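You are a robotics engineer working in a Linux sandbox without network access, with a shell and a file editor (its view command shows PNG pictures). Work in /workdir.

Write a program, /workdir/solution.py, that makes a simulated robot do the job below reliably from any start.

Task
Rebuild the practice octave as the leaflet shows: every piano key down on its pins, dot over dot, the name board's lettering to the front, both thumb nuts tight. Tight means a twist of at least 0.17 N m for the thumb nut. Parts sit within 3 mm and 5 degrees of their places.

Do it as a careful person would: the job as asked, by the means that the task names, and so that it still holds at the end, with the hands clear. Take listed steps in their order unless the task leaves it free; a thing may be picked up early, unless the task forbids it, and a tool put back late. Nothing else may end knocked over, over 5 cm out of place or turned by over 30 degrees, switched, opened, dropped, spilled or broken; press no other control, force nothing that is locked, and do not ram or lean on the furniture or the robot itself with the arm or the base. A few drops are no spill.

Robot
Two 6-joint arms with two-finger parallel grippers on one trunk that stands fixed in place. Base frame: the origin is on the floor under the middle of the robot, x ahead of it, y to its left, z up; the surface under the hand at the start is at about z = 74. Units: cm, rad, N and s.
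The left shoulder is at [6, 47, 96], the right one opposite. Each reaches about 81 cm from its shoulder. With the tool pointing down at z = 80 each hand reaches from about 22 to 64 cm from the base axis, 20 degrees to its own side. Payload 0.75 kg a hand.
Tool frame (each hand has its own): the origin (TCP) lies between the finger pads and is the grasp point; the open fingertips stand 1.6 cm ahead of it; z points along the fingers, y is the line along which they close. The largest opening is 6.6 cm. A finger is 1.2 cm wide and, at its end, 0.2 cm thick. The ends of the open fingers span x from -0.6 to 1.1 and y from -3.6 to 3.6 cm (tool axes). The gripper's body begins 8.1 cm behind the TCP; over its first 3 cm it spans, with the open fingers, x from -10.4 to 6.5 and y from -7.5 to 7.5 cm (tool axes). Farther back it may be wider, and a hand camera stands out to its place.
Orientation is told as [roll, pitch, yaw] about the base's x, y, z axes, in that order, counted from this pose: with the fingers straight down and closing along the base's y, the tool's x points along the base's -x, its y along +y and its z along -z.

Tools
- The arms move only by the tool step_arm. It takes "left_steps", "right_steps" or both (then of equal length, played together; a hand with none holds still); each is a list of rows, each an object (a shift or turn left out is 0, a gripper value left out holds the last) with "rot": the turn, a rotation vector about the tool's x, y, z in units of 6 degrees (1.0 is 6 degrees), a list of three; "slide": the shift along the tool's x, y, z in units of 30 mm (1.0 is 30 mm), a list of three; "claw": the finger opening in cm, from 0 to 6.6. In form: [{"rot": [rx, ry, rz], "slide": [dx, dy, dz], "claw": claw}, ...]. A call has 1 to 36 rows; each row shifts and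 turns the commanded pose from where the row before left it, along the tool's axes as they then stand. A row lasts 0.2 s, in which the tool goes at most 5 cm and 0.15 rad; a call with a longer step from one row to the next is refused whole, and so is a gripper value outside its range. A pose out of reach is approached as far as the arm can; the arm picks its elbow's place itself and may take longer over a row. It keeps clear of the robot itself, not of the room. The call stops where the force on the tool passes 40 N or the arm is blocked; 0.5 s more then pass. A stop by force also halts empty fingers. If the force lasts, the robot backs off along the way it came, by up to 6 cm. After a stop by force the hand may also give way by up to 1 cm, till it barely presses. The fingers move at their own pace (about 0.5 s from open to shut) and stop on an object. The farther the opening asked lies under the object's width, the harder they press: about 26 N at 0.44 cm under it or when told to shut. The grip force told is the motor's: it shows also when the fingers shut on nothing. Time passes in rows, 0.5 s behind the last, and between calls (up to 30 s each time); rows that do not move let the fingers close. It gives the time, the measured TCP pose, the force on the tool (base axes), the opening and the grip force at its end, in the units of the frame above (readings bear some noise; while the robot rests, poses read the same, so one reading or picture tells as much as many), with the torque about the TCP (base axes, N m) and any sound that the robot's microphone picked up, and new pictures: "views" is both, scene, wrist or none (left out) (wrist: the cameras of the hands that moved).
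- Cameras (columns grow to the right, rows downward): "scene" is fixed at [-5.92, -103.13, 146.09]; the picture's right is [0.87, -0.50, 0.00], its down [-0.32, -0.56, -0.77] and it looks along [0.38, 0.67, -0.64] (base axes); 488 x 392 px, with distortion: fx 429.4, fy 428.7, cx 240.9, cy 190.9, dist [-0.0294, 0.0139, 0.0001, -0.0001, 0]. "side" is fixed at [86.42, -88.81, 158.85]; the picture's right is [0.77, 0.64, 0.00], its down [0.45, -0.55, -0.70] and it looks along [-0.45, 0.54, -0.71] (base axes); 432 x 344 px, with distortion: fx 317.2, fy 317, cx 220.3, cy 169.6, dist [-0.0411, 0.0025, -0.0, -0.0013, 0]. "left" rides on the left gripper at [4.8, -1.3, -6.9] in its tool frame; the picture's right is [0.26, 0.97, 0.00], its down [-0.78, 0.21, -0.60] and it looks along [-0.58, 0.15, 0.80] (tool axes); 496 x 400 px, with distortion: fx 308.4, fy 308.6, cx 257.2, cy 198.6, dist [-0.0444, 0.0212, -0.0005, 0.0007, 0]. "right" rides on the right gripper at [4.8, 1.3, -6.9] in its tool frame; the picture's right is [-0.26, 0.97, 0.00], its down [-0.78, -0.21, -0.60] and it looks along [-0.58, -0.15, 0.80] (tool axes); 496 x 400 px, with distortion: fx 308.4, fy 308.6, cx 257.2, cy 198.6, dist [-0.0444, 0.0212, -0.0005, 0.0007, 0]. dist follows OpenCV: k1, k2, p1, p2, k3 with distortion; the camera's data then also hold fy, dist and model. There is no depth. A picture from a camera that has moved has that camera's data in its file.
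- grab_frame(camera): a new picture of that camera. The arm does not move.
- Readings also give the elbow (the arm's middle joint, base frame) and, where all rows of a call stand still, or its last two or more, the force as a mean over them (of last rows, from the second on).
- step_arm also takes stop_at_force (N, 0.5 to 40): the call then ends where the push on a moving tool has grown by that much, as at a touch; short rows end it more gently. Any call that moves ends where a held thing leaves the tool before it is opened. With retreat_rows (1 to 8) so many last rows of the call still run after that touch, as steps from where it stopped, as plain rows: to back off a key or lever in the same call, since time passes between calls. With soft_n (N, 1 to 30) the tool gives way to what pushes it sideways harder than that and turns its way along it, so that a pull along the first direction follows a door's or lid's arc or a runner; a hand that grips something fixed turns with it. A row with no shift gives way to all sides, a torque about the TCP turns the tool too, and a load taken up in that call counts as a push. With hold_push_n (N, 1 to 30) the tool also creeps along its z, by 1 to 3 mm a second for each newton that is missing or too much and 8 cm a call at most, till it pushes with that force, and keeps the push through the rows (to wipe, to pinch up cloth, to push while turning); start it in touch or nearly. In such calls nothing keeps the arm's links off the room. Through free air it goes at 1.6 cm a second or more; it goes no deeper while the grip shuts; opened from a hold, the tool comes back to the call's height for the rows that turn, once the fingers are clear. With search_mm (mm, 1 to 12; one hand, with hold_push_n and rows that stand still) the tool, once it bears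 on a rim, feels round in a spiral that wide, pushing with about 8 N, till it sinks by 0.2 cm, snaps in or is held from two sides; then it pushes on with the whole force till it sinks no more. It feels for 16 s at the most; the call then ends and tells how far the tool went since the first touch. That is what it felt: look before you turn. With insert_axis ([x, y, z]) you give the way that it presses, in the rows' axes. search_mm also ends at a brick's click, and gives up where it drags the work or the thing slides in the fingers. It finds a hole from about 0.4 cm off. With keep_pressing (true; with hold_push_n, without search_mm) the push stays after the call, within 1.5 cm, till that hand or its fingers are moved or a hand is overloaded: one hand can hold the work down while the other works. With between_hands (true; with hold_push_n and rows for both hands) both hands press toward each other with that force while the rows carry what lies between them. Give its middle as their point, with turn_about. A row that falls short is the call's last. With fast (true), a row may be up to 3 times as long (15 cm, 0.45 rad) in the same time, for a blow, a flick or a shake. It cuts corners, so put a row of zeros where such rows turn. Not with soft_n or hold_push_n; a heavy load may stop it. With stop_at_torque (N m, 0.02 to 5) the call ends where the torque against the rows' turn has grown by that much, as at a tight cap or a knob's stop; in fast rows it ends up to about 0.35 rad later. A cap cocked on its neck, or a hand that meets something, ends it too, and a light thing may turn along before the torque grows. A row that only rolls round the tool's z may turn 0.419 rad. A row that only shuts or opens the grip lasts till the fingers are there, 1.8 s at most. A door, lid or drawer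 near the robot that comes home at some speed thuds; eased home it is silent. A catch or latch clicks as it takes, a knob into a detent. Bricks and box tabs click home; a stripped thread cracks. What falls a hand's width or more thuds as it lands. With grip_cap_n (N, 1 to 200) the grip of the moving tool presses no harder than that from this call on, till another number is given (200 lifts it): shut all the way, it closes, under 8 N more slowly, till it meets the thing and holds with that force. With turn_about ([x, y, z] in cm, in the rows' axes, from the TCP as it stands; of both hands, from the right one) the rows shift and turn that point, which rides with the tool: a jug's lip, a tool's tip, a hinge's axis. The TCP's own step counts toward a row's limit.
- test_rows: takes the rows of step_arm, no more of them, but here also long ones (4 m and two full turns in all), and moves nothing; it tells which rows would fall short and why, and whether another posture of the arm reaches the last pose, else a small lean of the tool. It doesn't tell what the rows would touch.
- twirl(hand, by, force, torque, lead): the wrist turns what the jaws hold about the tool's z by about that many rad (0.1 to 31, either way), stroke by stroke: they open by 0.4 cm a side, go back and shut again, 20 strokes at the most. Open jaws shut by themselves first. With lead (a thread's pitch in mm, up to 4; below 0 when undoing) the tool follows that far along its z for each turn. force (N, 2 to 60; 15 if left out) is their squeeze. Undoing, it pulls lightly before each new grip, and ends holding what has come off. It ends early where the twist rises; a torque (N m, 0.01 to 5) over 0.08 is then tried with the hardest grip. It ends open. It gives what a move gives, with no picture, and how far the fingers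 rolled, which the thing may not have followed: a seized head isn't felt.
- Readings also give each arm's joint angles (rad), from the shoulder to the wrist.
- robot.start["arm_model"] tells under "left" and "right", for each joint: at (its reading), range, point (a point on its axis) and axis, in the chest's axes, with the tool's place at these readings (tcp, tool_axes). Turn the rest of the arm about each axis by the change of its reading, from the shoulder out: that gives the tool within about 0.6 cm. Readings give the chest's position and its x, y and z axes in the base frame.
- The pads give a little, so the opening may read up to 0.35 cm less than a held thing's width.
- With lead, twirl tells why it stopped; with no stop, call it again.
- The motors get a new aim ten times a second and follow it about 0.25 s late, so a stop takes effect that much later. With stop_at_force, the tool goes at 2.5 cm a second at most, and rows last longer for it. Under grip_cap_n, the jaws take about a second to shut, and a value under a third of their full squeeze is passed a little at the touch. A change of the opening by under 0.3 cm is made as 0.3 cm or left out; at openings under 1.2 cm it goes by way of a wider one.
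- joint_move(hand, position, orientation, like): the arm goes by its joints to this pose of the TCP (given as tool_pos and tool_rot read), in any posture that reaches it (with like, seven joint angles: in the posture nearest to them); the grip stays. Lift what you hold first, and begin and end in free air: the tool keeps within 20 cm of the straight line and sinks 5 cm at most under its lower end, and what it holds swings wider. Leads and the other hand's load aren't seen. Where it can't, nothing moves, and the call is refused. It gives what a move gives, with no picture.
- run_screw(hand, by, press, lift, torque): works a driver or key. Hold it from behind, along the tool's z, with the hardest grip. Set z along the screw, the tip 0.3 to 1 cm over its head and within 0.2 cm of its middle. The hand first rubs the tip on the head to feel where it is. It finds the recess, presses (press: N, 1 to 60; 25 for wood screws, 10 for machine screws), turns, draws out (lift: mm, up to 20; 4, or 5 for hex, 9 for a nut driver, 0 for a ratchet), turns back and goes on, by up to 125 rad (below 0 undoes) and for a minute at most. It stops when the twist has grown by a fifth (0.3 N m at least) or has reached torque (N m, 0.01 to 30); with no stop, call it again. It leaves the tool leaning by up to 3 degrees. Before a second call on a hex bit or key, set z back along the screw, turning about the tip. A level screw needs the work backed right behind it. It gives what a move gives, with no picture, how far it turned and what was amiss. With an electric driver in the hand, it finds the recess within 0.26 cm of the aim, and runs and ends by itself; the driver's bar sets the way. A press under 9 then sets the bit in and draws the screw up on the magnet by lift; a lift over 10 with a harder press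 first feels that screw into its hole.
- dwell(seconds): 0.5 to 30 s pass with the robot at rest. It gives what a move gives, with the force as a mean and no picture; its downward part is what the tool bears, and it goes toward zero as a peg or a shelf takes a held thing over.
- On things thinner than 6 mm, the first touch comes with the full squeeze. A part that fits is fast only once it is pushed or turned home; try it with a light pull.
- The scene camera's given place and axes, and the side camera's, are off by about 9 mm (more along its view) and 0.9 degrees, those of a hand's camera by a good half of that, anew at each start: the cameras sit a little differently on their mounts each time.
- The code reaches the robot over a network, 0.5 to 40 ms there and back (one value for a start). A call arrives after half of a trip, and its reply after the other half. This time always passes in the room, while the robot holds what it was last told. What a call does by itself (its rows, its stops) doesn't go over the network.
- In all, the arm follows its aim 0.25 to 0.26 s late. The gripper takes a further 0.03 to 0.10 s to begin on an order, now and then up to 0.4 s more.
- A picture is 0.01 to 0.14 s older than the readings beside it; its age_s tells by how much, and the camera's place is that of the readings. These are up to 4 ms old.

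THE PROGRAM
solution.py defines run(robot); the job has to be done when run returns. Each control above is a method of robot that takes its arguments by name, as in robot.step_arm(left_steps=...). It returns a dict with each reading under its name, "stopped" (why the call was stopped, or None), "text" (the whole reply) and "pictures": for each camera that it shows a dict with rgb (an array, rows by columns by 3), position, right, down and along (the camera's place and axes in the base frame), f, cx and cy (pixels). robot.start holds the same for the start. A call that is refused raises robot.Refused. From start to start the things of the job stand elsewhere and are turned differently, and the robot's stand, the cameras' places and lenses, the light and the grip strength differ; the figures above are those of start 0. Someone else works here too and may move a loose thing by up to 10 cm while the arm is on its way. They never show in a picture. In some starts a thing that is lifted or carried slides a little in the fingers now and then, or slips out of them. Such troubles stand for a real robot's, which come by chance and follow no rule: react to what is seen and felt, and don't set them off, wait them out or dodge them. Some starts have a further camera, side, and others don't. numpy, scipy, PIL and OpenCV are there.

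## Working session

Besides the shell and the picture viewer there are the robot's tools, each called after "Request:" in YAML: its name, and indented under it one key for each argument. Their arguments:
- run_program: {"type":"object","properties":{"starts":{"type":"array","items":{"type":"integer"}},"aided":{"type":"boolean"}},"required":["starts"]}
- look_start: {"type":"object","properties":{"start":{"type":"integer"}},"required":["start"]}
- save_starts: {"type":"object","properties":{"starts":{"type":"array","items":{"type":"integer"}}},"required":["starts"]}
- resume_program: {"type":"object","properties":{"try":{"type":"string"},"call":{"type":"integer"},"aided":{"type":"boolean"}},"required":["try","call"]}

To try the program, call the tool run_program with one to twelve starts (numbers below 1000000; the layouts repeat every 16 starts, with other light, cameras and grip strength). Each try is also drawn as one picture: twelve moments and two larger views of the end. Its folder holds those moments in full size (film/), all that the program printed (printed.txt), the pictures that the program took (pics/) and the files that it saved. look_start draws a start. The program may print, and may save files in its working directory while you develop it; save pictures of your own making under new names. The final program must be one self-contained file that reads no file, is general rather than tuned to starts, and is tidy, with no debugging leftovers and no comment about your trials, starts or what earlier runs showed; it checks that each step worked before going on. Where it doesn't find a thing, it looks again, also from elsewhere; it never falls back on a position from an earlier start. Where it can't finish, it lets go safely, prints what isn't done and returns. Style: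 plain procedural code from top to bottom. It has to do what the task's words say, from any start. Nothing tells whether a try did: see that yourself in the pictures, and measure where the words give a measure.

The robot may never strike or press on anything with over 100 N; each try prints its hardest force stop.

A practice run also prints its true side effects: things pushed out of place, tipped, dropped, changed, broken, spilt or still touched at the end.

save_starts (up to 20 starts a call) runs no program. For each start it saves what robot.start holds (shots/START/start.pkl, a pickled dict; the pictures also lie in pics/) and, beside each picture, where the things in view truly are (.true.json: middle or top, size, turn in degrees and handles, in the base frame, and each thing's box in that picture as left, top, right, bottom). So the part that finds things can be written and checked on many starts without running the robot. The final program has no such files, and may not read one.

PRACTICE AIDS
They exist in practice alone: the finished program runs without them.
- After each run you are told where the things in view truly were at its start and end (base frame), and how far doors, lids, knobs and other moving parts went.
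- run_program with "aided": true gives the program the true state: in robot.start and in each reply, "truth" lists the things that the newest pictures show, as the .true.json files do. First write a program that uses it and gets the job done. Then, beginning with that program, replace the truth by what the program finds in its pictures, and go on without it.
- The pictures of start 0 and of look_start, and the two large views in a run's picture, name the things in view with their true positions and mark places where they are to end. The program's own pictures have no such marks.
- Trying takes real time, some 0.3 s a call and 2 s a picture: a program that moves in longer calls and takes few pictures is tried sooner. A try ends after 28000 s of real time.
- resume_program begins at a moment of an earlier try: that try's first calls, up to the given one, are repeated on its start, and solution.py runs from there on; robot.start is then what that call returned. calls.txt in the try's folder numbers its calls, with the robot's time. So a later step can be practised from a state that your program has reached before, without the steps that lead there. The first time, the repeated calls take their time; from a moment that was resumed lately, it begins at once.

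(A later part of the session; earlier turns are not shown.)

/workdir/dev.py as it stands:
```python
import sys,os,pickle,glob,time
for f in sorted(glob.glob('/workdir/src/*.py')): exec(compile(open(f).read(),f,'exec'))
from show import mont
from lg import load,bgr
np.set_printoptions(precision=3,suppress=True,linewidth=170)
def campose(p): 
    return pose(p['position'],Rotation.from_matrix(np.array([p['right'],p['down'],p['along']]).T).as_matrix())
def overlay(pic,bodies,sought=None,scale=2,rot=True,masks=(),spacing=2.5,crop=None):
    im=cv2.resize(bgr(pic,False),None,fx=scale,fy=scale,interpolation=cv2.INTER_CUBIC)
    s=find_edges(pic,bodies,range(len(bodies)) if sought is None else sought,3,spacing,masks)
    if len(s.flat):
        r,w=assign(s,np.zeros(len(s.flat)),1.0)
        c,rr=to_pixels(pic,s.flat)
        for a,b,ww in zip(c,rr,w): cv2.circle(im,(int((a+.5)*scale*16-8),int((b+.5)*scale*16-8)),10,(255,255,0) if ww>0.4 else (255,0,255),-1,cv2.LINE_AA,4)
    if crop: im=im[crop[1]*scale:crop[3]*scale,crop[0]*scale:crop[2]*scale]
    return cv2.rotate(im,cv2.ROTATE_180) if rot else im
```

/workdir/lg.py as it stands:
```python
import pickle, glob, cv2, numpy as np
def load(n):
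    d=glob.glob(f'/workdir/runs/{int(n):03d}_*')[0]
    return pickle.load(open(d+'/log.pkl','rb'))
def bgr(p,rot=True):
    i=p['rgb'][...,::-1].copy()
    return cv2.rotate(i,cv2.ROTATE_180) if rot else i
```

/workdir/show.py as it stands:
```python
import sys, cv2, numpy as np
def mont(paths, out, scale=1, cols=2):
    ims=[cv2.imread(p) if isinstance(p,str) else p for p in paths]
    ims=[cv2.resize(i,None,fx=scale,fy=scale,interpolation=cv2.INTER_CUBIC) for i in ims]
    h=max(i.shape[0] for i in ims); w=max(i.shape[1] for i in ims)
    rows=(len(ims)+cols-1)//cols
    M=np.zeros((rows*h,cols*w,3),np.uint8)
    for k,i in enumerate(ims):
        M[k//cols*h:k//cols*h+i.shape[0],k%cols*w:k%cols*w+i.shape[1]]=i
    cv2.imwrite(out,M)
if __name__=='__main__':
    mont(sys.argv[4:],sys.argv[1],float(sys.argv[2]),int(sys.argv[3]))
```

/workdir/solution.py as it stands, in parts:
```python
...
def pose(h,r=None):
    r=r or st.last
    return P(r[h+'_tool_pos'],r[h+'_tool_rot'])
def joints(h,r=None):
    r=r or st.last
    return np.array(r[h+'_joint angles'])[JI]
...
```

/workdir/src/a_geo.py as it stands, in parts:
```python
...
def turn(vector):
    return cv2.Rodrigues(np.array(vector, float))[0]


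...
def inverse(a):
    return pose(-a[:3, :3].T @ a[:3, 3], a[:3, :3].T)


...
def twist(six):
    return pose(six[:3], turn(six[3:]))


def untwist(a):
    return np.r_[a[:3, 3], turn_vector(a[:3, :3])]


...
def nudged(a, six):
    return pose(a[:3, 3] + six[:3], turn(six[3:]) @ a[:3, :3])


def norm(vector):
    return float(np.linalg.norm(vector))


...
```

```bash
cd /workdir && cat > src/d_arm.py <<'EOF'


# ---------------------------------------------------------------- the arms

UPPER_ARM, FOREARM, HAND, ELBOW_LEAN = 30.594, 30.0, 20.0, 0.1974
REACH = UPPER_ARM + FOREARM - 0.15
JOINT_LOW = np.array([-2.0, -1.2, 0.0, -2.2, 0.25, -3.0])
JOINT_HIGH = np.array([2.0, 1.21, 2.9, 2.2, 2.15, 3.0])
FRICTION = np.array([0.0027, 0.0156, 0.0083, 0.0024, 0.004, 0.003])


def tool_poses(arm, q):
    """Tool poses for rows of six joint angles."""
    upper, fore = q[:, 1] + ELBOW_LEAN, q[:, 1] + q[:, 2]
    out = UPPER_ARM * np.sin(upper) + FOREARM * np.sin(fore)
    wrist = np.c_[out * np.cos(q[:, 0]), out * np.sin(q[:, 0]), UPPER_ARM * np.cos(upper) + FOREARM * np.cos(fore)]
    poses = np.tile(np.eye(4), (len(q), 1, 1))
    poses[:, :3, :3] = (Rotation.from_euler("ZY", np.c_[q[:, 0], fore]) * Rotation.from_euler("ZYZ", q[:, 3:])).as_matrix()
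    poses[:, :3, 3] = arm.shoulder + wrist + HAND * poses[:, :3, 2]
    return poses


def wrists(arm, poses):
    return poses[:, :3, 3] - HAND * poses[:, :3, 2] - arm.shoulder


def joints_for(arm, poses):
    """Joint angles for these tool poses; a wrist that is too far out is drawn in."""
    poses = np.reshape(poses, (-1, 4, 4))
    wrist = wrists(arm, poses)
    span = np.clip(np.linalg.norm(wrist, axis=1), 1.0, UPPER_ARM + FOREARM - 0.01)
    line = np.arctan2(np.hypot(wrist[:, 0], wrist[:, 1]), wrist[:, 2])
    upper = line - np.arccos((span ** 2 + UPPER_ARM ** 2 - FOREARM ** 2) / (2 * span * UPPER_ARM))
    fore = line + np.arccos((span ** 2 + FOREARM ** 2 - UPPER_ARM ** 2) / (2 * span * FOREARM))
    heading = np.arctan2(wrist[:, 1], wrist[:, 0])
    rest = Rotation.from_euler("ZY", np.c_[heading, fore]).inv().as_matrix() @ poses[:, :3, :3]
    return np.c_[heading, upper - ELBOW_LEAN, fore - upper + ELBOW_LEAN, np.arctan2(rest[:, 1, 2], rest[:, 0, 2]),
                 np.arccos(np.clip(rest[:, 2, 2], -1, 1)), np.arctan2(rest[:, 2, 1], -rest[:, 2, 0])]


def spare_reach(arm, poses):
    """How many cm each pose lies inside the arm's reach; below zero where a joint cannot take it."""
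    poses = np.reshape(poses, (-1, 4, 4))
    q = joints_for(arm, poses) - arm.offsets
    room = np.minimum(q - JOINT_LOW, JOINT_HIGH - q).min(1)
    return np.minimum(REACH - np.linalg.norm(wrists(arm, poses), axis=1), 40 * room)


def hand_pose(position, yaw=0.0, pitch=0.0, roll=0.0):
    return pose(position, Rotation.from_euler("xyz", [roll, pitch, yaw]).as_matrix() @ DOWN)


def lean_and_yaw(arm, a):
    """A tool pose as a lean from straight down and a yaw, the latter counted as the wrist is wound."""
    axis = np.cross(-Z, a[:3, 2])
    lean = axis / max(norm(axis), 1e-9) * np.arctan2(norm(axis), -a[2, 2])
    upright = turn(-lean) @ a[:3, :3] @ DOWN
    q = joints_for(arm, a)[0]
    wound = q[0] - q[5] - q[3] * np.cos(q[4])
    return lean, wound + (np.arctan2(upright[1, 0], upright[0, 0]) - wound + np.pi) % (2 * np.pi) - np.pi


def route(arm, stations, pace=1.0):
    """Poses, one a row, on straight lines through the stations."""
    poses = []
    for a, b in zip(stations, stations[1:]):
        (lean, yaw), (next_lean, next_yaw) = lean_and_yaw(arm, a), lean_and_yaw(arm, b)
        angle = np.hypot(norm(next_lean - lean), next_yaw - yaw)
        count = int(max(norm(b[:3, 3] - a[:3, 3]) / 3.6, angle / 0.115) / pace) + 1
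        for share in np.arange(1, count + 1) / count:
            matrix = turn(lean + share * (next_lean - lean)) @ turn(Z * (yaw + share * (next_yaw - yaw))) @ DOWN
            poses.append(pose(a[:3, 3] + share * (b[:3, 3] - a[:3, 3]), matrix))
    return np.array(poses)


def read_arms(bench, reply):
    """Takes in the readings of a reply; arm.pose is where the tool truly is, as far as the calibration tells."""
    bench.reply = reply
    for arm in bench.arms:
        roll, pitch, yaw = reply[arm.side + "_tool_rot"]
        arm.read = hand_pose(reply[arm.side + "_tool_pos"], yaw, pitch, roll)
        arm.joints = joints_for(arm, arm.read)[0]
        arm.pose = tool_poses(arm, arm.joints[None] + arm.offsets)[0]
        arm.opening = max(reply[arm.side + "_grip_width"], 0.0)


def make_arm(reply, side):
    shoulder = np.add(reply["chest position"], reply["arm_model"][side]["point"][1])
    return Record(side=side, sign=1 if side == "left" else -1, shoulder=shoulder, offsets=np.zeros(6), aim=None,
                  mount=None, held=None)


def rows_to(arm, aims):
    """Rows that take the commanded pose through the aims."""
    rows = []
    for aim in aims:
        whole = untwist(inverse(arm.aim) @ aim)
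        for left in range(int(max(norm(whole[:3]) / 4.9, norm(whole[3:]) / 0.147)) + 1, 0, -1):
            step = untwist(inverse(arm.aim) @ aim) / left
            rows.append({"slide": (step[:3] / 3).tolist(), "rot": (step[3:] / np.radians(6)).tolist()})
            arm.aim = arm.aim @ twist(step)
    return rows


def play(bench, arm, rows, **options):
    """Plays rows; tells whether they ran to their end."""
    for first in range(0, len(rows), 36):
        read_arms(bench, bench.robot.step_arm(**{arm.side + "_steps": rows[first:first + 36]}, **options))
        if bench.reply["stopped"]:
            arm.aim = arm.read
            return False
    return True


def move(bench, arm, *stations, claw=None, pace=1.0, **options):
    """Moves through true tool poses; each joint is led by its friction, and the lead is taken back at the end."""
    q = joints_for(arm, [arm.pose, *route(arm, [arm.pose, *stations], pace)]) - arm.offsets
    led = q[1:] + FRICTION * np.clip(np.diff(q, axis=0) / 0.001, -1, 1)
    rows = rows_to(arm, tool_poses(arm, np.vstack([led, led[-1], led[-1], q[-1]])))
    if claw is not None:
        rows[0]["claw"] = claw
    return play(bench, arm, rows, **options)
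EOF
cat > shim.py <<'EOF'


import pickle as _pickle, traceback as _tb, time as _time
class _Log:
    def __init__(s, robot):
        s.r = robot; s.start = robot.start; s.Refused = robot.Refused; s.log = []; s.tag = ''; s.extra = None
    def __getattr__(s, name):
        f = getattr(s.r, name)
        def g(**k):
            t = _time.time(); r = f(**k)
            s.log.append(dict(name=name, args=k, r=r, tag=s.tag, real=(t, _time.time()), extra=s.extra() if s.extra else None))
            return r
        return g
_run = run
def run(robot):
    L = _Log(robot)
    try: _run(L)
    except Exception: _tb.print_exc()
    _pickle.dump((robot.start, L.log), open('log.pkl', 'wb'))
EOF
cat > main.py <<'EOF'


def run(robot):
    bench = Record(robot=robot, arms=[make_arm(robot.start, s) for s in ("right", "left")])
    read_arms(bench, robot.start)
    right, left = bench.arms
    for a in bench.arms: a.aim = hand_pose(a.read[:3, 3])
    robot.extra = lambda: {a.side: a.aim.copy() for a in bench.arms}
    robot.tag = 'jm'
    for a in (left, right):
        r = robot.joint_move(hand=a.side, position=[32, a.sign * 45, 100], orientation=[0, 0, 0]); read_arms(bench, r); a.aim = hand_pose([32, a.sign * 45, 100])
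        print(r[a.side + '_tool_pos'], r[a.side + '_tool_rot'], r['time_s'])
    rng = np.random.default_rng(1)
    for a, views in ((right, [((30, -66, 100), .26, .25), ((48, -66, 99), .26, .15), ((50, -44, 99), .26, .15), ((28, -42, 100), .26, .25), ((27, -18, 100), .26, .25), ((46, -22, 98), .26, .1), ((37, -28, 94), 1.8, 0), ((44, -18, 96), 3.2, 0), ((33, -10, 96), -1.0, 0.2), ((26, -15, 90), 0, -0.1)]),
                     (left, [((29, 38, 100), -.26, .25), ((50, 38, 99), -.26, .15), ((46, 14, 98), -.26, .1), ((28, 15, 100), -.26, .25), ((26, -2, 97), -.8, .1), ((36, 4, 96), -1.8, 0), ((42, 4, 94), -2.4, -.2), ((30, -6, 92), -1.5, -.25)])):
        for p, yaw, pitch in views:
            robot.tag = 'view'; move(bench, a, hand_pose(p, yaw, pitch), views='wrist')
        robot.tag = 'small'
        T = hand_pose((38, a.sign * 15, 90)); move(bench, a, T)
        for i in range(6): move(bench, a, nudged(T, rng.normal(size=6) * [.2, .2, .2, .004, .004, .004]))
        robot.tag = 'park'; move(bench, a, hand_pose((32, a.sign * 45, 100)))
    print(bench.reply['time_s'])
EOF
cat > build.sh <<'EOF'
#!/bin/bash
# build.sh [main file]: dev build with logging shim
cd /workdir; cat src/*.py $1 shim.py > solution.py; python -m py_compile solution.py
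EOF
chmod +x build.sh; ./build.sh main.py; python - <<'EOF'
from dev import *
s=pickle.load(open('shots/4/start.pkl','rb'))
b=Record(arms=[make_arm(s,h) for h in('right','left')]); read_arms(b,s)
for a in b.arms: print(a.joints,s[a.side+'_joint angles'],gap(a.read,a.pose))
r,l=b.arms
for a, views in ((r, [((30, -66, 100), .26, .25), ((48, -66, 99), .26, .15), ((50, -44, 99), .26, .15), ((28, -42, 100), .26, .25), ((27, -18, 100), .26, .25), ((46, -22, 98), .26, .1), ((37, -28, 94), 1.8, 0), ((44, -18, 96), 3.2, 0), ((33, -10, 96), -1.0, 0.2), ((26, -15, 90), 0, -0.1)]),
                     (l, [((29, 38, 100), -.26, .25), ((50, 38, 99), -.26, .15), ((46, 14, 98), -.26, .1), ((28, 15, 100), -.26, .25), ((26, -2, 97), -.8, .1), ((36, 4, 96), -1.8, 0), ((42, 4, 94), -2.4, -.2), ((30, -6, 92), -1.5, -.25)])):
    P=[hand_pose(*v) for v in views]; print(spare_reach(a,P),spare_reach(a,route(a,P)).min(),len(route(a,P)))
EOF
```

```text
[-0.356  0.098  1.848 -0.001  1.232 -0.356] [-0.356, 0.101, 0.0, 1.847, -0.002, 1.232, -0.356] [ 0.  0. -0. -0. -0. -0.]
[-0.339 -0.308  1.99  -0.001  1.469 -0.336] [0.337, -0.309, 0.0, 1.991, 0.002, 1.468, 0.335] [ 0.  0.  0.  0.  0. -0.]
[19.333  6.896  8.173 22.83  14.319  6.695 19.87   8.625 11.798 21.188] 6.69496364107394 107
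[22.7    7.399  2.458 11.74   1.799  4.315  1.688  4.7  ] 1.687529282020087 48
```

Request:
run_program:
  starts: [0,1,2,3,4,5,6,7]
  aided: true

```text
start 0: the program ran to its end; ended at 85 s after 37 calls; force stops 0; side effects: none; picture: runs/007_start0/film.png
truly, at the start (base frame, cm): red dot piano key middle [34.3, -47.0, 74.9], turned -85.0 degrees; orange dot piano key middle [37.2, 6.7, 74.9], turned -91.0 degrees; yellow dot piano key middle [32.8, -57.8, 74.9], turned -92.0 degrees; green dot piano key middle [33.0, -7.0, 74.9], turned -89.0 degrees; teal dot piano key middle [33.5, 16.4, 74.9], turned -92.0 degrees; blue dot piano key middle [33.9, -71.8, 74.9], turned -61.0 degrees; purple dot piano key middle [29.0, 0.6, 74.9], turned -91.0 degrees; pink dot piano key middle [34.5, -52.1, 74.9], turned -90.0 degrees; black piano key middle [36.6, 11.0, 75.5], turned -90.0 degrees; black piano key middle [34.3, -3.2, 75.5], turned -90.0 degrees; black piano key middle [34.1, -39.8, 75.5], turned -89.0 degrees; black piano key middle [36.0, -62.2, 75.5], turned -90.0 degrees; black piano key middle [34.1, 22.9, 75.5], turned -80.0 degrees; cheek block middle [54.9, -34.6, 76.2], turned 14.0 degrees; cheek block middle [62.0, -51.5, 76.2], turned 170.0 degrees; front strip middle [58.0, -2.3, 75.1], turned -88.0 degrees
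truly, at the end (base frame, cm): red dot piano key middle [34.3, -47.0, 74.9], turned -85.0 degrees; orange dot piano key middle [37.2, 6.7, 74.9], turned -91.0 degrees; yellow dot piano key middle [32.8, -57.8, 74.9], turned -92.0 degrees; green dot piano key middle [33.0, -7.0, 74.9], turned -89.0 degrees; teal dot piano key middle [33.5, 16.4, 74.9], turned -92.0 degrees; blue dot piano key middle [33.9, -71.8, 74.9], turned -61.0 degrees; purple dot piano key middle [29.0, 0.6, 74.9], turned -91.0 degrees; pink dot piano key middle [34.5, -52.1, 74.9], turned -90.0 degrees; black piano key middle [36.6, 11.0, 75.5], turned -90.0 degrees; black piano key middle [34.3, -3.2, 75.5], turned -90.0 degrees; black piano key middle [34.1, -39.8, 75.5], turned -89.0 degrees; black piano key middle [36.0, -62.2, 75.5], turned -90.0 degrees; black piano key middle [34.1, 22.9, 75.5], turned -80.0 degrees; cheek block middle [54.9, -34.6, 76.2], turned 14.0 degrees; cheek block middle [62.0, -51.5, 76.2], turned 170.0 degrees; front strip middle [58.0, -2.3, 75.1], turned -88.0 degrees
[32.1, 44.87, 99.44] [0.001, 0.029, 0.002] 1.8
[32.11, -44.83, 99.45] [-0.002, 0.028, 0.0] 3.2
85.0

start 1: the program ran to its end; ended at 86 s after 37 calls; force stops 0; side effects: none; picture: runs/007_start1/film.png
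truly, at the start (base frame, cm): red dot piano key middle [34.9, -36.5, 74.9], turned -86.0 degrees; orange dot piano key middle [37.0, 16.3, 74.9], turned -90.0 degrees; yellow dot piano key middle [38.2, -47.7, 74.9], turned -82.0 degrees; green dot piano key middle [40.9, -0.1, 74.9], turned -91.0 degrees; teal dot piano key middle [35.6, 28.2, 74.9], turned -90.0 degrees; blue dot piano key middle [42.1, -61.2, 74.9], turned -91.0 degrees; purple dot piano key middle [36.6, 11.8, 74.9], turned -87.0 degrees; pink dot piano key middle [38.1, -41.7, 74.9], turned -92.0 degrees; black piano key middle [37.5, 23.3, 75.5], turned -83.0 degrees; black piano key middle [38.6, 6.0, 75.5], turned -89.0 degrees; black piano key middle [41.9, -31.7, 75.5], turned -88.0 degrees; black piano key middle [44.7, -54.6, 75.5], turned 89.0 degrees; black piano key middle [36.4, 33.2, 75.5], turned -84.0 degrees; cheek block middle [67.6, 6.5, 76.2], turned 164.0 degrees; cheek block middle [58.3, -28.8, 76.2], turned 161.0 degrees; front strip middle [56.0, 17.0, 75.1], turned -91.0 degrees
truly, at the end (base frame, cm): red dot piano key middle [34.9, -36.5, 74.9], turned -86.0 degrees; orange dot piano key middle [37.0, 16.3, 74.9], turned -90.0 degrees; yellow dot piano key middle [38.2, -47.7, 74.9], turned -82.0 degrees; green dot piano key middle [40.9, -0.1, 74.9], turned -91.0 degrees; teal dot piano key middle [35.6, 28.2, 74.9], turned -90.0 degrees; blue dot piano key middle [42.1, -61.2, 74.9], turned -91.0 degrees; purple dot piano key middle [36.6, 11.8, 74.9], turned -87.0 degrees; pink dot piano key middle [38.1, -41.7, 74.9], turned -92.0 degrees; black piano key middle [37.5, 23.3, 75.5], turned -83.0 degrees; black piano key middle [38.6, 6.0, 75.5], turned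 -89.0 degrees; black piano key middle [41.9, -31.7, 75.5], turned -88.0 degrees; black piano key middle [44.7, -54.6, 75.5], turned 89.0 degrees; black piano key middle [36.4, 33.2, 75.5], turned -84.0 degrees; cheek block middle [67.6, 6.5, 76.2], turned 164.0 degrees; cheek block middle [58.3, -28.8, 76.2], turned 161.0 degrees; front strip middle [56.0, 17.0, 75.1], turned -91.0 degrees
[32.12, 44.89, 99.47] [-0.002, 0.023, -0.002] 1.5
[32.15, -44.91, 99.51] [-0.002, 0.026, 0.0] 3.5
85.9

start 2: the program ran to its end; ended at 86 s after 37 calls; force stops 0; side effects: none; picture: runs/007_start2/film.png
truly, at the start (base frame, cm): red dot piano key middle [34.1, -37.5, 74.9], turned -93.0 degrees; orange dot piano key middle [36.7, 17.9, 74.9], turned -93.0 degrees; yellow dot piano key middle [43.2, -46.2, 74.9], turned -89.0 degrees; green dot piano key middle [38.0, 1.5, 74.9], turned -84.0 degrees; teal dot piano key middle [39.2, 26.7, 74.9], turned -87.0 degrees; blue dot piano key middle [38.0, -57.5, 74.9], turned -90.0 degrees; purple dot piano key middle [37.4, 11.8, 74.9], turned -91.0 degrees; pink dot piano key middle [35.9, -42.0, 74.9], turned -91.0 degrees; black piano key middle [37.3, 21.9, 75.5], turned -90.0 degrees; black piano key middle [39.4, 6.8, 75.5], turned -90.0 degrees; black piano key middle [36.5, -33.3, 75.5], turned -90.0 degrees; black piano key middle [32.3, -50.9, 75.5], turned -90.0 degrees; black piano key middle [32.9, 34.9, 75.5], turned -94.0 degrees; cheek block middle [61.7, -20.7, 76.2], turned -158.0 degrees; cheek block middle [60.3, -4.4, 76.2], turned 35.0 degrees; front strip middle [68.1, 25.9, 75.1], turned 69.0 degrees
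truly, at the end (base frame, cm): red dot piano key middle [34.1, -37.5, 74.9], turned -93.0 degrees; orange dot piano key middle [36.7, 17.9, 74.9], turned -93.0 degrees; yellow dot piano key middle [43.2, -46.2, 74.9], turned -89.0 degrees; green dot piano key middle [38.0, 1.5, 74.9], turned -84.0 degrees; teal dot piano key middle [39.2, 26.7, 74.9], turned -87.0 degrees; blue dot piano key middle [38.0, -57.5, 74.9], turned -90.0 degrees; purple dot piano key middle [37.4, 11.8, 74.9], turned -91.0 degrees; pink dot piano key middle [35.9, -42.0, 74.9], turned -91.0 degrees; black piano key middle [37.3, 21.9, 75.5], turned -90.0 degrees; black piano key middle [39.4, 6.8, 75.5], turned -90.0 degrees; black piano key middle [36.5, -33.3, 75.5], turned -90.0 degrees; black piano key middle [32.3, -50.9, 75.5], turned -90.0 degrees; black piano key middle [32.9, 34.9, 75.5], turned -94.0 degrees; cheek block middle [61.7, -20.7, 76.2], turned -158.0 degrees; cheek block middle [60.3, -4.4, 76.2], turned 35.0 degrees; front strip middle [68.1, 25.9, 75.1], turned 69.0 degrees
[32.06, 44.83, 99.46] [0.0, 0.022, 0.004] 1.5
[32.06, -44.89, 99.39] [-0.002, 0.023, -0.002] 3.4
85.7

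start 3: the program ran to its end; ended at 85 s after 37 calls; force stops 0; side effects: none; picture: runs/007_start3/film.png
truly, at the start (base frame, cm): red dot piano key middle [37.3, -35.9, 74.9], turned -86.0 degrees; orange dot piano key middle [41.6, 16.7, 74.9], turned -90.0 degrees; yellow dot piano key middle [40.7, -46.3, 74.9], turned -85.0 degrees; green dot piano key middle [41.1, 1.2, 74.9], turned -91.0 degrees; teal dot piano key middle [43.6, 27.3, 74.9], turned -96.0 degrees; blue dot piano key middle [46.2, -57.6, 74.9], turned -92.0 degrees; purple dot piano key middle [35.4, 11.7, 74.9], turned -94.0 degrees; pink dot piano key middle [35.1, -40.7, 74.9], turned -90.0 degrees; black piano key middle [39.3, 22.3, 75.5], turned -88.0 degrees; black piano key middle [45.2, 5.9, 75.5], turned -94.0 degrees; black piano key middle [39.0, -30.6, 75.5], turned -95.0 degrees; black piano key middle [38.0, -51.8, 75.5], turned -95.0 degrees; black piano key middle [44.1, 36.0, 75.5], turned -79.0 degrees; cheek block middle [61.6, -8.2, 76.2], turned 85.0 degrees; cheek block middle [61.5, -24.8, 76.2], turned 78.0 degrees; front strip middle [68.3, 20.4, 75.1], turned -64.0 degrees
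truly, at the end (base frame, cm): red dot piano key middle [37.3, -35.9, 74.9], turned -86.0 degrees; orange dot piano key middle [41.6, 16.7, 74.9], turned -90.0 degrees; yellow dot piano key middle [40.7, -46.3, 74.9], turned -85.0 degrees; green dot piano key middle [41.1, 1.2, 74.9], turned -91.0 degrees; teal dot piano key middle [43.6, 27.3, 74.9], turned -96.0 degrees; blue dot piano key middle [46.2, -57.6, 74.9], turned -92.0 degrees; purple dot piano key middle [35.4, 11.7, 74.9], turned -94.0 degrees; pink dot piano key middle [35.1, -40.7, 74.9], turned -90.0 degrees; black piano key middle [39.3, 22.3, 75.5], turned -88.0 degrees; black piano key middle [45.2, 5.9, 75.5], turned -94.0 degrees; black piano key middle [39.0, -30.6, 75.5], turned -95.0 degrees; black piano key middle [38.0, -51.8, 75.5], turned -95.0 degrees; black piano key middle [44.1, 36.0, 75.5], turned -79.0 degrees; cheek block middle [61.6, -8.2, 76.2], turned 85.0 degrees; cheek block middle [61.5, -24.8, 76.2], turned 78.0 degrees; front strip middle [68.3, 20.4, 75.1], turned -64.0 degrees
[32.09, 44.81, 99.51] [0.003, 0.025, -0.002] 1.3
[32.12, -44.86, 99.37] [-0.002, 0.026, 0.0] 3.1
85.3

start 4: the program ran to its end; ended at 84 s after 37 calls; force stops 0; side effects: none; picture: runs/007_start4/film.png
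truly, at the start (base frame, cm): red dot piano key middle [36.6, -25.3, 74.9], turned -90.0 degrees; orange dot piano key middle [39.3, 27.3, 74.9], turned -89.0 degrees; yellow dot piano key middle [40.0, -36.8, 74.9], turned -93.0 degrees; green dot piano key middle [34.8, 12.0, 74.9], turned -94.0 degrees; teal dot piano key middle [38.3, 38.0, 74.9], turned -91.0 degrees; blue dot piano key middle [37.6, -49.1, 74.9], turned -80.0 degrees; purple dot piano key middle [33.8, 21.0, 74.9], turned -87.0 degrees; pink dot piano key middle [34.8, -30.8, 74.9], turned -92.0 degrees; black piano key middle [38.5, 33.2, 75.5], turned -97.0 degrees; black piano key middle [39.4, 16.8, 75.5], turned -90.0 degrees; black piano key middle [33.4, -20.9, 75.5], turned -88.0 degrees; black piano key middle [31.4, -42.6, 75.5], turned -92.0 degrees; black piano key middle [38.8, 45.7, 75.5], turned 98.0 degrees; cheek block middle [63.6, 0.6, 76.2], turned 47.0 degrees; cheek block middle [61.8, -14.8, 76.2], turned -4.0 degrees; front strip middle [58.3, 22.7, 75.1], turned -93.0 degrees
truly, at the end (base frame, cm): red dot piano key middle [36.6, -25.3, 74.9], turned -90.0 degrees; orange dot piano key middle [39.3, 27.3, 74.9], turned -89.0 degrees; yellow dot piano key middle [40.0, -36.8, 74.9], turned -93.0 degrees; green dot piano key middle [34.8, 12.0, 74.9], turned -94.0 degrees; teal dot piano key middle [38.3, 38.0, 74.9], turned -91.0 degrees; blue dot piano key middle [37.6, -49.1, 74.9], turned -80.0 degrees; purple dot piano key middle [33.8, 21.0, 74.9], turned -87.0 degrees; pink dot piano key middle [34.8, -30.8, 74.9], turned -92.0 degrees; black piano key middle [38.5, 33.2, 75.5], turned -97.0 degrees; black piano key middle [39.4, 16.8, 75.5], turned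 -90.0 degrees; black piano key middle [33.4, -20.9, 75.5], turned -88.0 degrees; black piano key middle [31.4, -42.6, 75.5], turned -92.0 degrees; black piano key middle [38.8, 45.7, 75.5], turned 98.0 degrees; cheek block middle [63.6, 0.6, 76.2], turned 47.0 degrees; cheek block middle [61.8, -14.8, 76.2], turned -4.0 degrees; front strip middle [58.3, 22.7, 75.1], turned -93.0 degrees
[31.98, 44.86, 100.13] [-0.004, 0.002, -0.002] 1.0
[32.33, -45.15, 99.29] [-0.002, 0.024, -0.002] 2.2
84.2

start 5: the program ran to its end; ended at 86 s after 37 calls; force stops 0; side effects: none; picture: runs/007_start5/film.png
truly, at the start (base frame, cm): red dot piano key middle [38.8, -35.6, 74.9], turned -88.0 degrees; orange dot piano key middle [39.6, 15.7, 74.9], turned -90.0 degrees; yellow dot piano key middle [37.4, -46.0, 74.9], turned -88.0 degrees; green dot piano key middle [39.4, 2.4, 74.9], turned -86.0 degrees; teal dot piano key middle [35.9, 27.5, 74.9], turned -96.0 degrees; blue dot piano key middle [34.8, -55.8, 74.9], turned -89.0 degrees; purple dot piano key middle [38.0, 11.8, 74.9], turned -90.0 degrees; pink dot piano key middle [37.5, -40.7, 74.9], turned -90.0 degrees; black piano key middle [38.4, 21.4, 75.5], turned -84.0 degrees; black piano key middle [41.0, 6.7, 75.5], turned -89.0 degrees; black piano key middle [47.8, -30.2, 75.5], turned -87.0 degrees; black piano key middle [39.4, -51.4, 75.5], turned -87.0 degrees; black piano key middle [46.6, 35.0, 75.5], turned -83.0 degrees; cheek block middle [62.6, -6.4, 76.2], turned -150.0 degrees; cheek block middle [63.6, -21.1, 76.2], turned 48.0 degrees; front strip middle [55.6, 17.3, 75.1], turned -86.0 degrees
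truly, at the end (base frame, cm): red dot piano key middle [38.8, -35.6, 74.9], turned -88.0 degrees; orange dot piano key middle [39.6, 15.7, 74.9], turned -90.0 degrees; yellow dot piano key middle [37.4, -46.0, 74.9], turned -88.0 degrees; green dot piano key middle [39.4, 2.4, 74.9], turned -86.0 degrees; teal dot piano key middle [35.9, 27.5, 74.9], turned -96.0 degrees; blue dot piano key middle [34.8, -55.8, 74.9], turned -89.0 degrees; purple dot piano key middle [38.0, 11.8, 74.9], turned -90.0 degrees; pink dot piano key middle [37.5, -40.7, 74.9], turned -90.0 degrees; black piano key middle [38.4, 21.4, 75.5], turned -84.0 degrees; black piano key middle [41.0, 6.7, 75.5], turned -89.0 degrees; black piano key middle [47.8, -30.2, 75.5], turned -87.0 degrees; black piano key middle [39.4, -51.4, 75.5], turned -87.0 degrees; black piano key middle [46.6, 35.0, 75.5], turned -83.0 degrees; cheek block middle [62.6, -6.4, 76.2], turned -150.0 degrees; cheek block middle [63.6, -21.1, 76.2], turned 48.0 degrees; front strip middle [55.6, 17.3, 75.1], turned -86.0 degrees
[32.14, 44.91, 99.49] [0.003, 0.021, 0.0] 1.3
[32.13, -44.87, 99.37] [-0.004, 0.024, 0.0] 3.0
85.5

start 6: the program ran to its end; ended at 86 s after 37 calls; force stops 0; side effects: none; picture: runs/007_start6/film.png
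truly, at the start (base frame, cm): red dot piano key middle [34.6, -36.8, 74.9], turned -96.0 degrees; orange dot piano key middle [37.4, 18.1, 74.9], turned -89.0 degrees; yellow dot piano key middle [37.3, -48.2, 74.9], turned -91.0 degrees; green dot piano key middle [36.5, 0.9, 74.9], turned -91.0 degrees; teal dot piano key middle [38.0, 27.5, 74.9], turned -90.0 degrees; blue dot piano key middle [39.6, -57.3, 74.9], turned -94.0 degrees; purple dot piano key middle [41.1, 11.0, 74.9], turned -88.0 degrees; pink dot piano key middle [35.8, -42.3, 74.9], turned -91.0 degrees; black piano key middle [38.7, 23.1, 75.5], turned -91.0 degrees; black piano key middle [39.2, 5.7, 75.5], turned -83.0 degrees; black piano key middle [44.6, -29.9, 75.5], turned -89.0 degrees; black piano key middle [39.5, -52.0, 75.5], turned -91.0 degrees; black piano key middle [50.8, 32.6, 75.5], turned -96.0 degrees; cheek block middle [62.0, -9.3, 76.2], turned 22.0 degrees; cheek block middle [67.5, -51.8, 76.2], turned -80.0 degrees; front strip middle [32.8, 39.3, 75.1], turned 179.0 degrees
truly, at the end (base frame, cm): red dot piano key middle [34.6, -36.8, 74.9], turned -96.0 degrees; orange dot piano key middle [37.4, 18.1, 74.9], turned -89.0 degrees; yellow dot piano key middle [37.3, -48.2, 74.9], turned -91.0 degrees; green dot piano key middle [36.5, 0.9, 74.9], turned -91.0 degrees; teal dot piano key middle [38.0, 27.5, 74.9], turned -90.0 degrees; blue dot piano key middle [39.6, -57.3, 74.9], turned -94.0 degrees; purple dot piano key middle [41.1, 11.0, 74.9], turned -88.0 degrees; pink dot piano key middle [35.8, -42.3, 74.9], turned -91.0 degrees; black piano key middle [38.7, 23.1, 75.5], turned -91.0 degrees; black piano key middle [39.2, 5.7, 75.5], turned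 -83.0 degrees; black piano key middle [44.6, -29.9, 75.5], turned -89.0 degrees; black piano key middle [39.5, -52.0, 75.5], turned -91.0 degrees; black piano key middle [50.8, 32.6, 75.5], turned -96.0 degrees; cheek block middle [62.0, -9.3, 76.2], turned 22.0 degrees; cheek block middle [67.5, -51.8, 76.2], turned -80.0 degrees; front strip middle [32.8, 39.3, 75.1], turned 179.0 degrees
[32.03, 44.87, 99.39] [0.002, 0.026, -0.002] 1.5
[32.13, -44.92, 99.4] [0.0, 0.028, 0.002] 3.2
85.5

start 7: the program ran to its end; ended at 86 s after 37 calls; force stops 0; side effects: none; picture: runs/007_start7/film.png
truly, at the start (base frame, cm): red dot piano key middle [38.0, -36.5, 74.9], turned -90.0 degrees; orange dot piano key middle [35.1, 17.9, 74.9], turned -92.0 degrees; yellow dot piano key middle [39.3, -47.9, 74.9], turned -87.0 degrees; green dot piano key middle [34.2, 2.8, 74.9], turned -91.0 degrees; teal dot piano key middle [37.9, 26.4, 74.9], turned -90.0 degrees; blue dot piano key middle [37.8, -61.7, 74.9], turned -102.0 degrees; purple dot piano key middle [34.7, 11.7, 74.9], turned -95.0 degrees; pink dot piano key middle [38.3, -41.1, 74.9], turned -88.0 degrees; black piano key middle [39.4, 22.2, 75.5], turned -90.0 degrees; black piano key middle [39.4, 6.8, 75.5], turned -90.0 degrees; black piano key middle [37.3, -30.9, 75.5], turned -89.0 degrees; black piano key middle [41.6, -53.6, 75.5], turned -91.0 degrees; black piano key middle [31.7, 36.2, 75.5], turned -86.0 degrees; cheek block middle [61.1, -3.9, 76.2], turned 135.0 degrees; cheek block middle [67.6, -30.5, 76.2], turned 0.0 degrees; front strip middle [55.0, 17.1, 75.1], turned -92.0 degrees
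truly, at the end (base frame, cm): red dot piano key middle [38.0, -36.5, 74.9], turned -90.0 degrees; orange dot piano key middle [35.1, 17.9, 74.9], turned -92.0 degrees; yellow dot piano key middle [39.3, -47.9, 74.9], turned -87.0 degrees; green dot piano key middle [34.2, 2.8, 74.9], turned -91.0 degrees; teal dot piano key middle [37.9, 26.4, 74.9], turned -90.0 degrees; blue dot piano key middle [37.8, -61.7, 74.9], turned -102.0 degrees; purple dot piano key middle [34.7, 11.7, 74.9], turned -95.0 degrees; pink dot piano key middle [38.3, -41.1, 74.9], turned -88.0 degrees; black piano key middle [39.4, 22.2, 75.5], turned -90.0 degrees; black piano key middle [39.4, 6.8, 75.5], turned -90.0 degrees; black piano key middle [37.3, -30.9, 75.5], turned -89.0 degrees; black piano key middle [41.6, -53.6, 75.5], turned -91.0 degrees; black piano key middle [31.7, 36.2, 75.5], turned -86.0 degrees; cheek block middle [61.1, -3.9, 76.2], turned 135.0 degrees; cheek block middle [67.6, -30.5, 76.2], turned 0.0 degrees; front strip middle [55.0, 17.1, 75.1], turned -92.0 degrees
[32.13, 44.78, 99.45] [0.002, 0.021, 0.002] 1.4
[32.09, -44.83, 99.37] [-0.004, 0.023, 0.0] 3.2
86.4
```

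```bash
ls /workdir/runs
```

```text
002_start0
003_start0
004_start0
005_start0
006_start0
007_start0
007_start1
007_start2
007_start3
007_start4
007_start5
007_start6
007_start7
```

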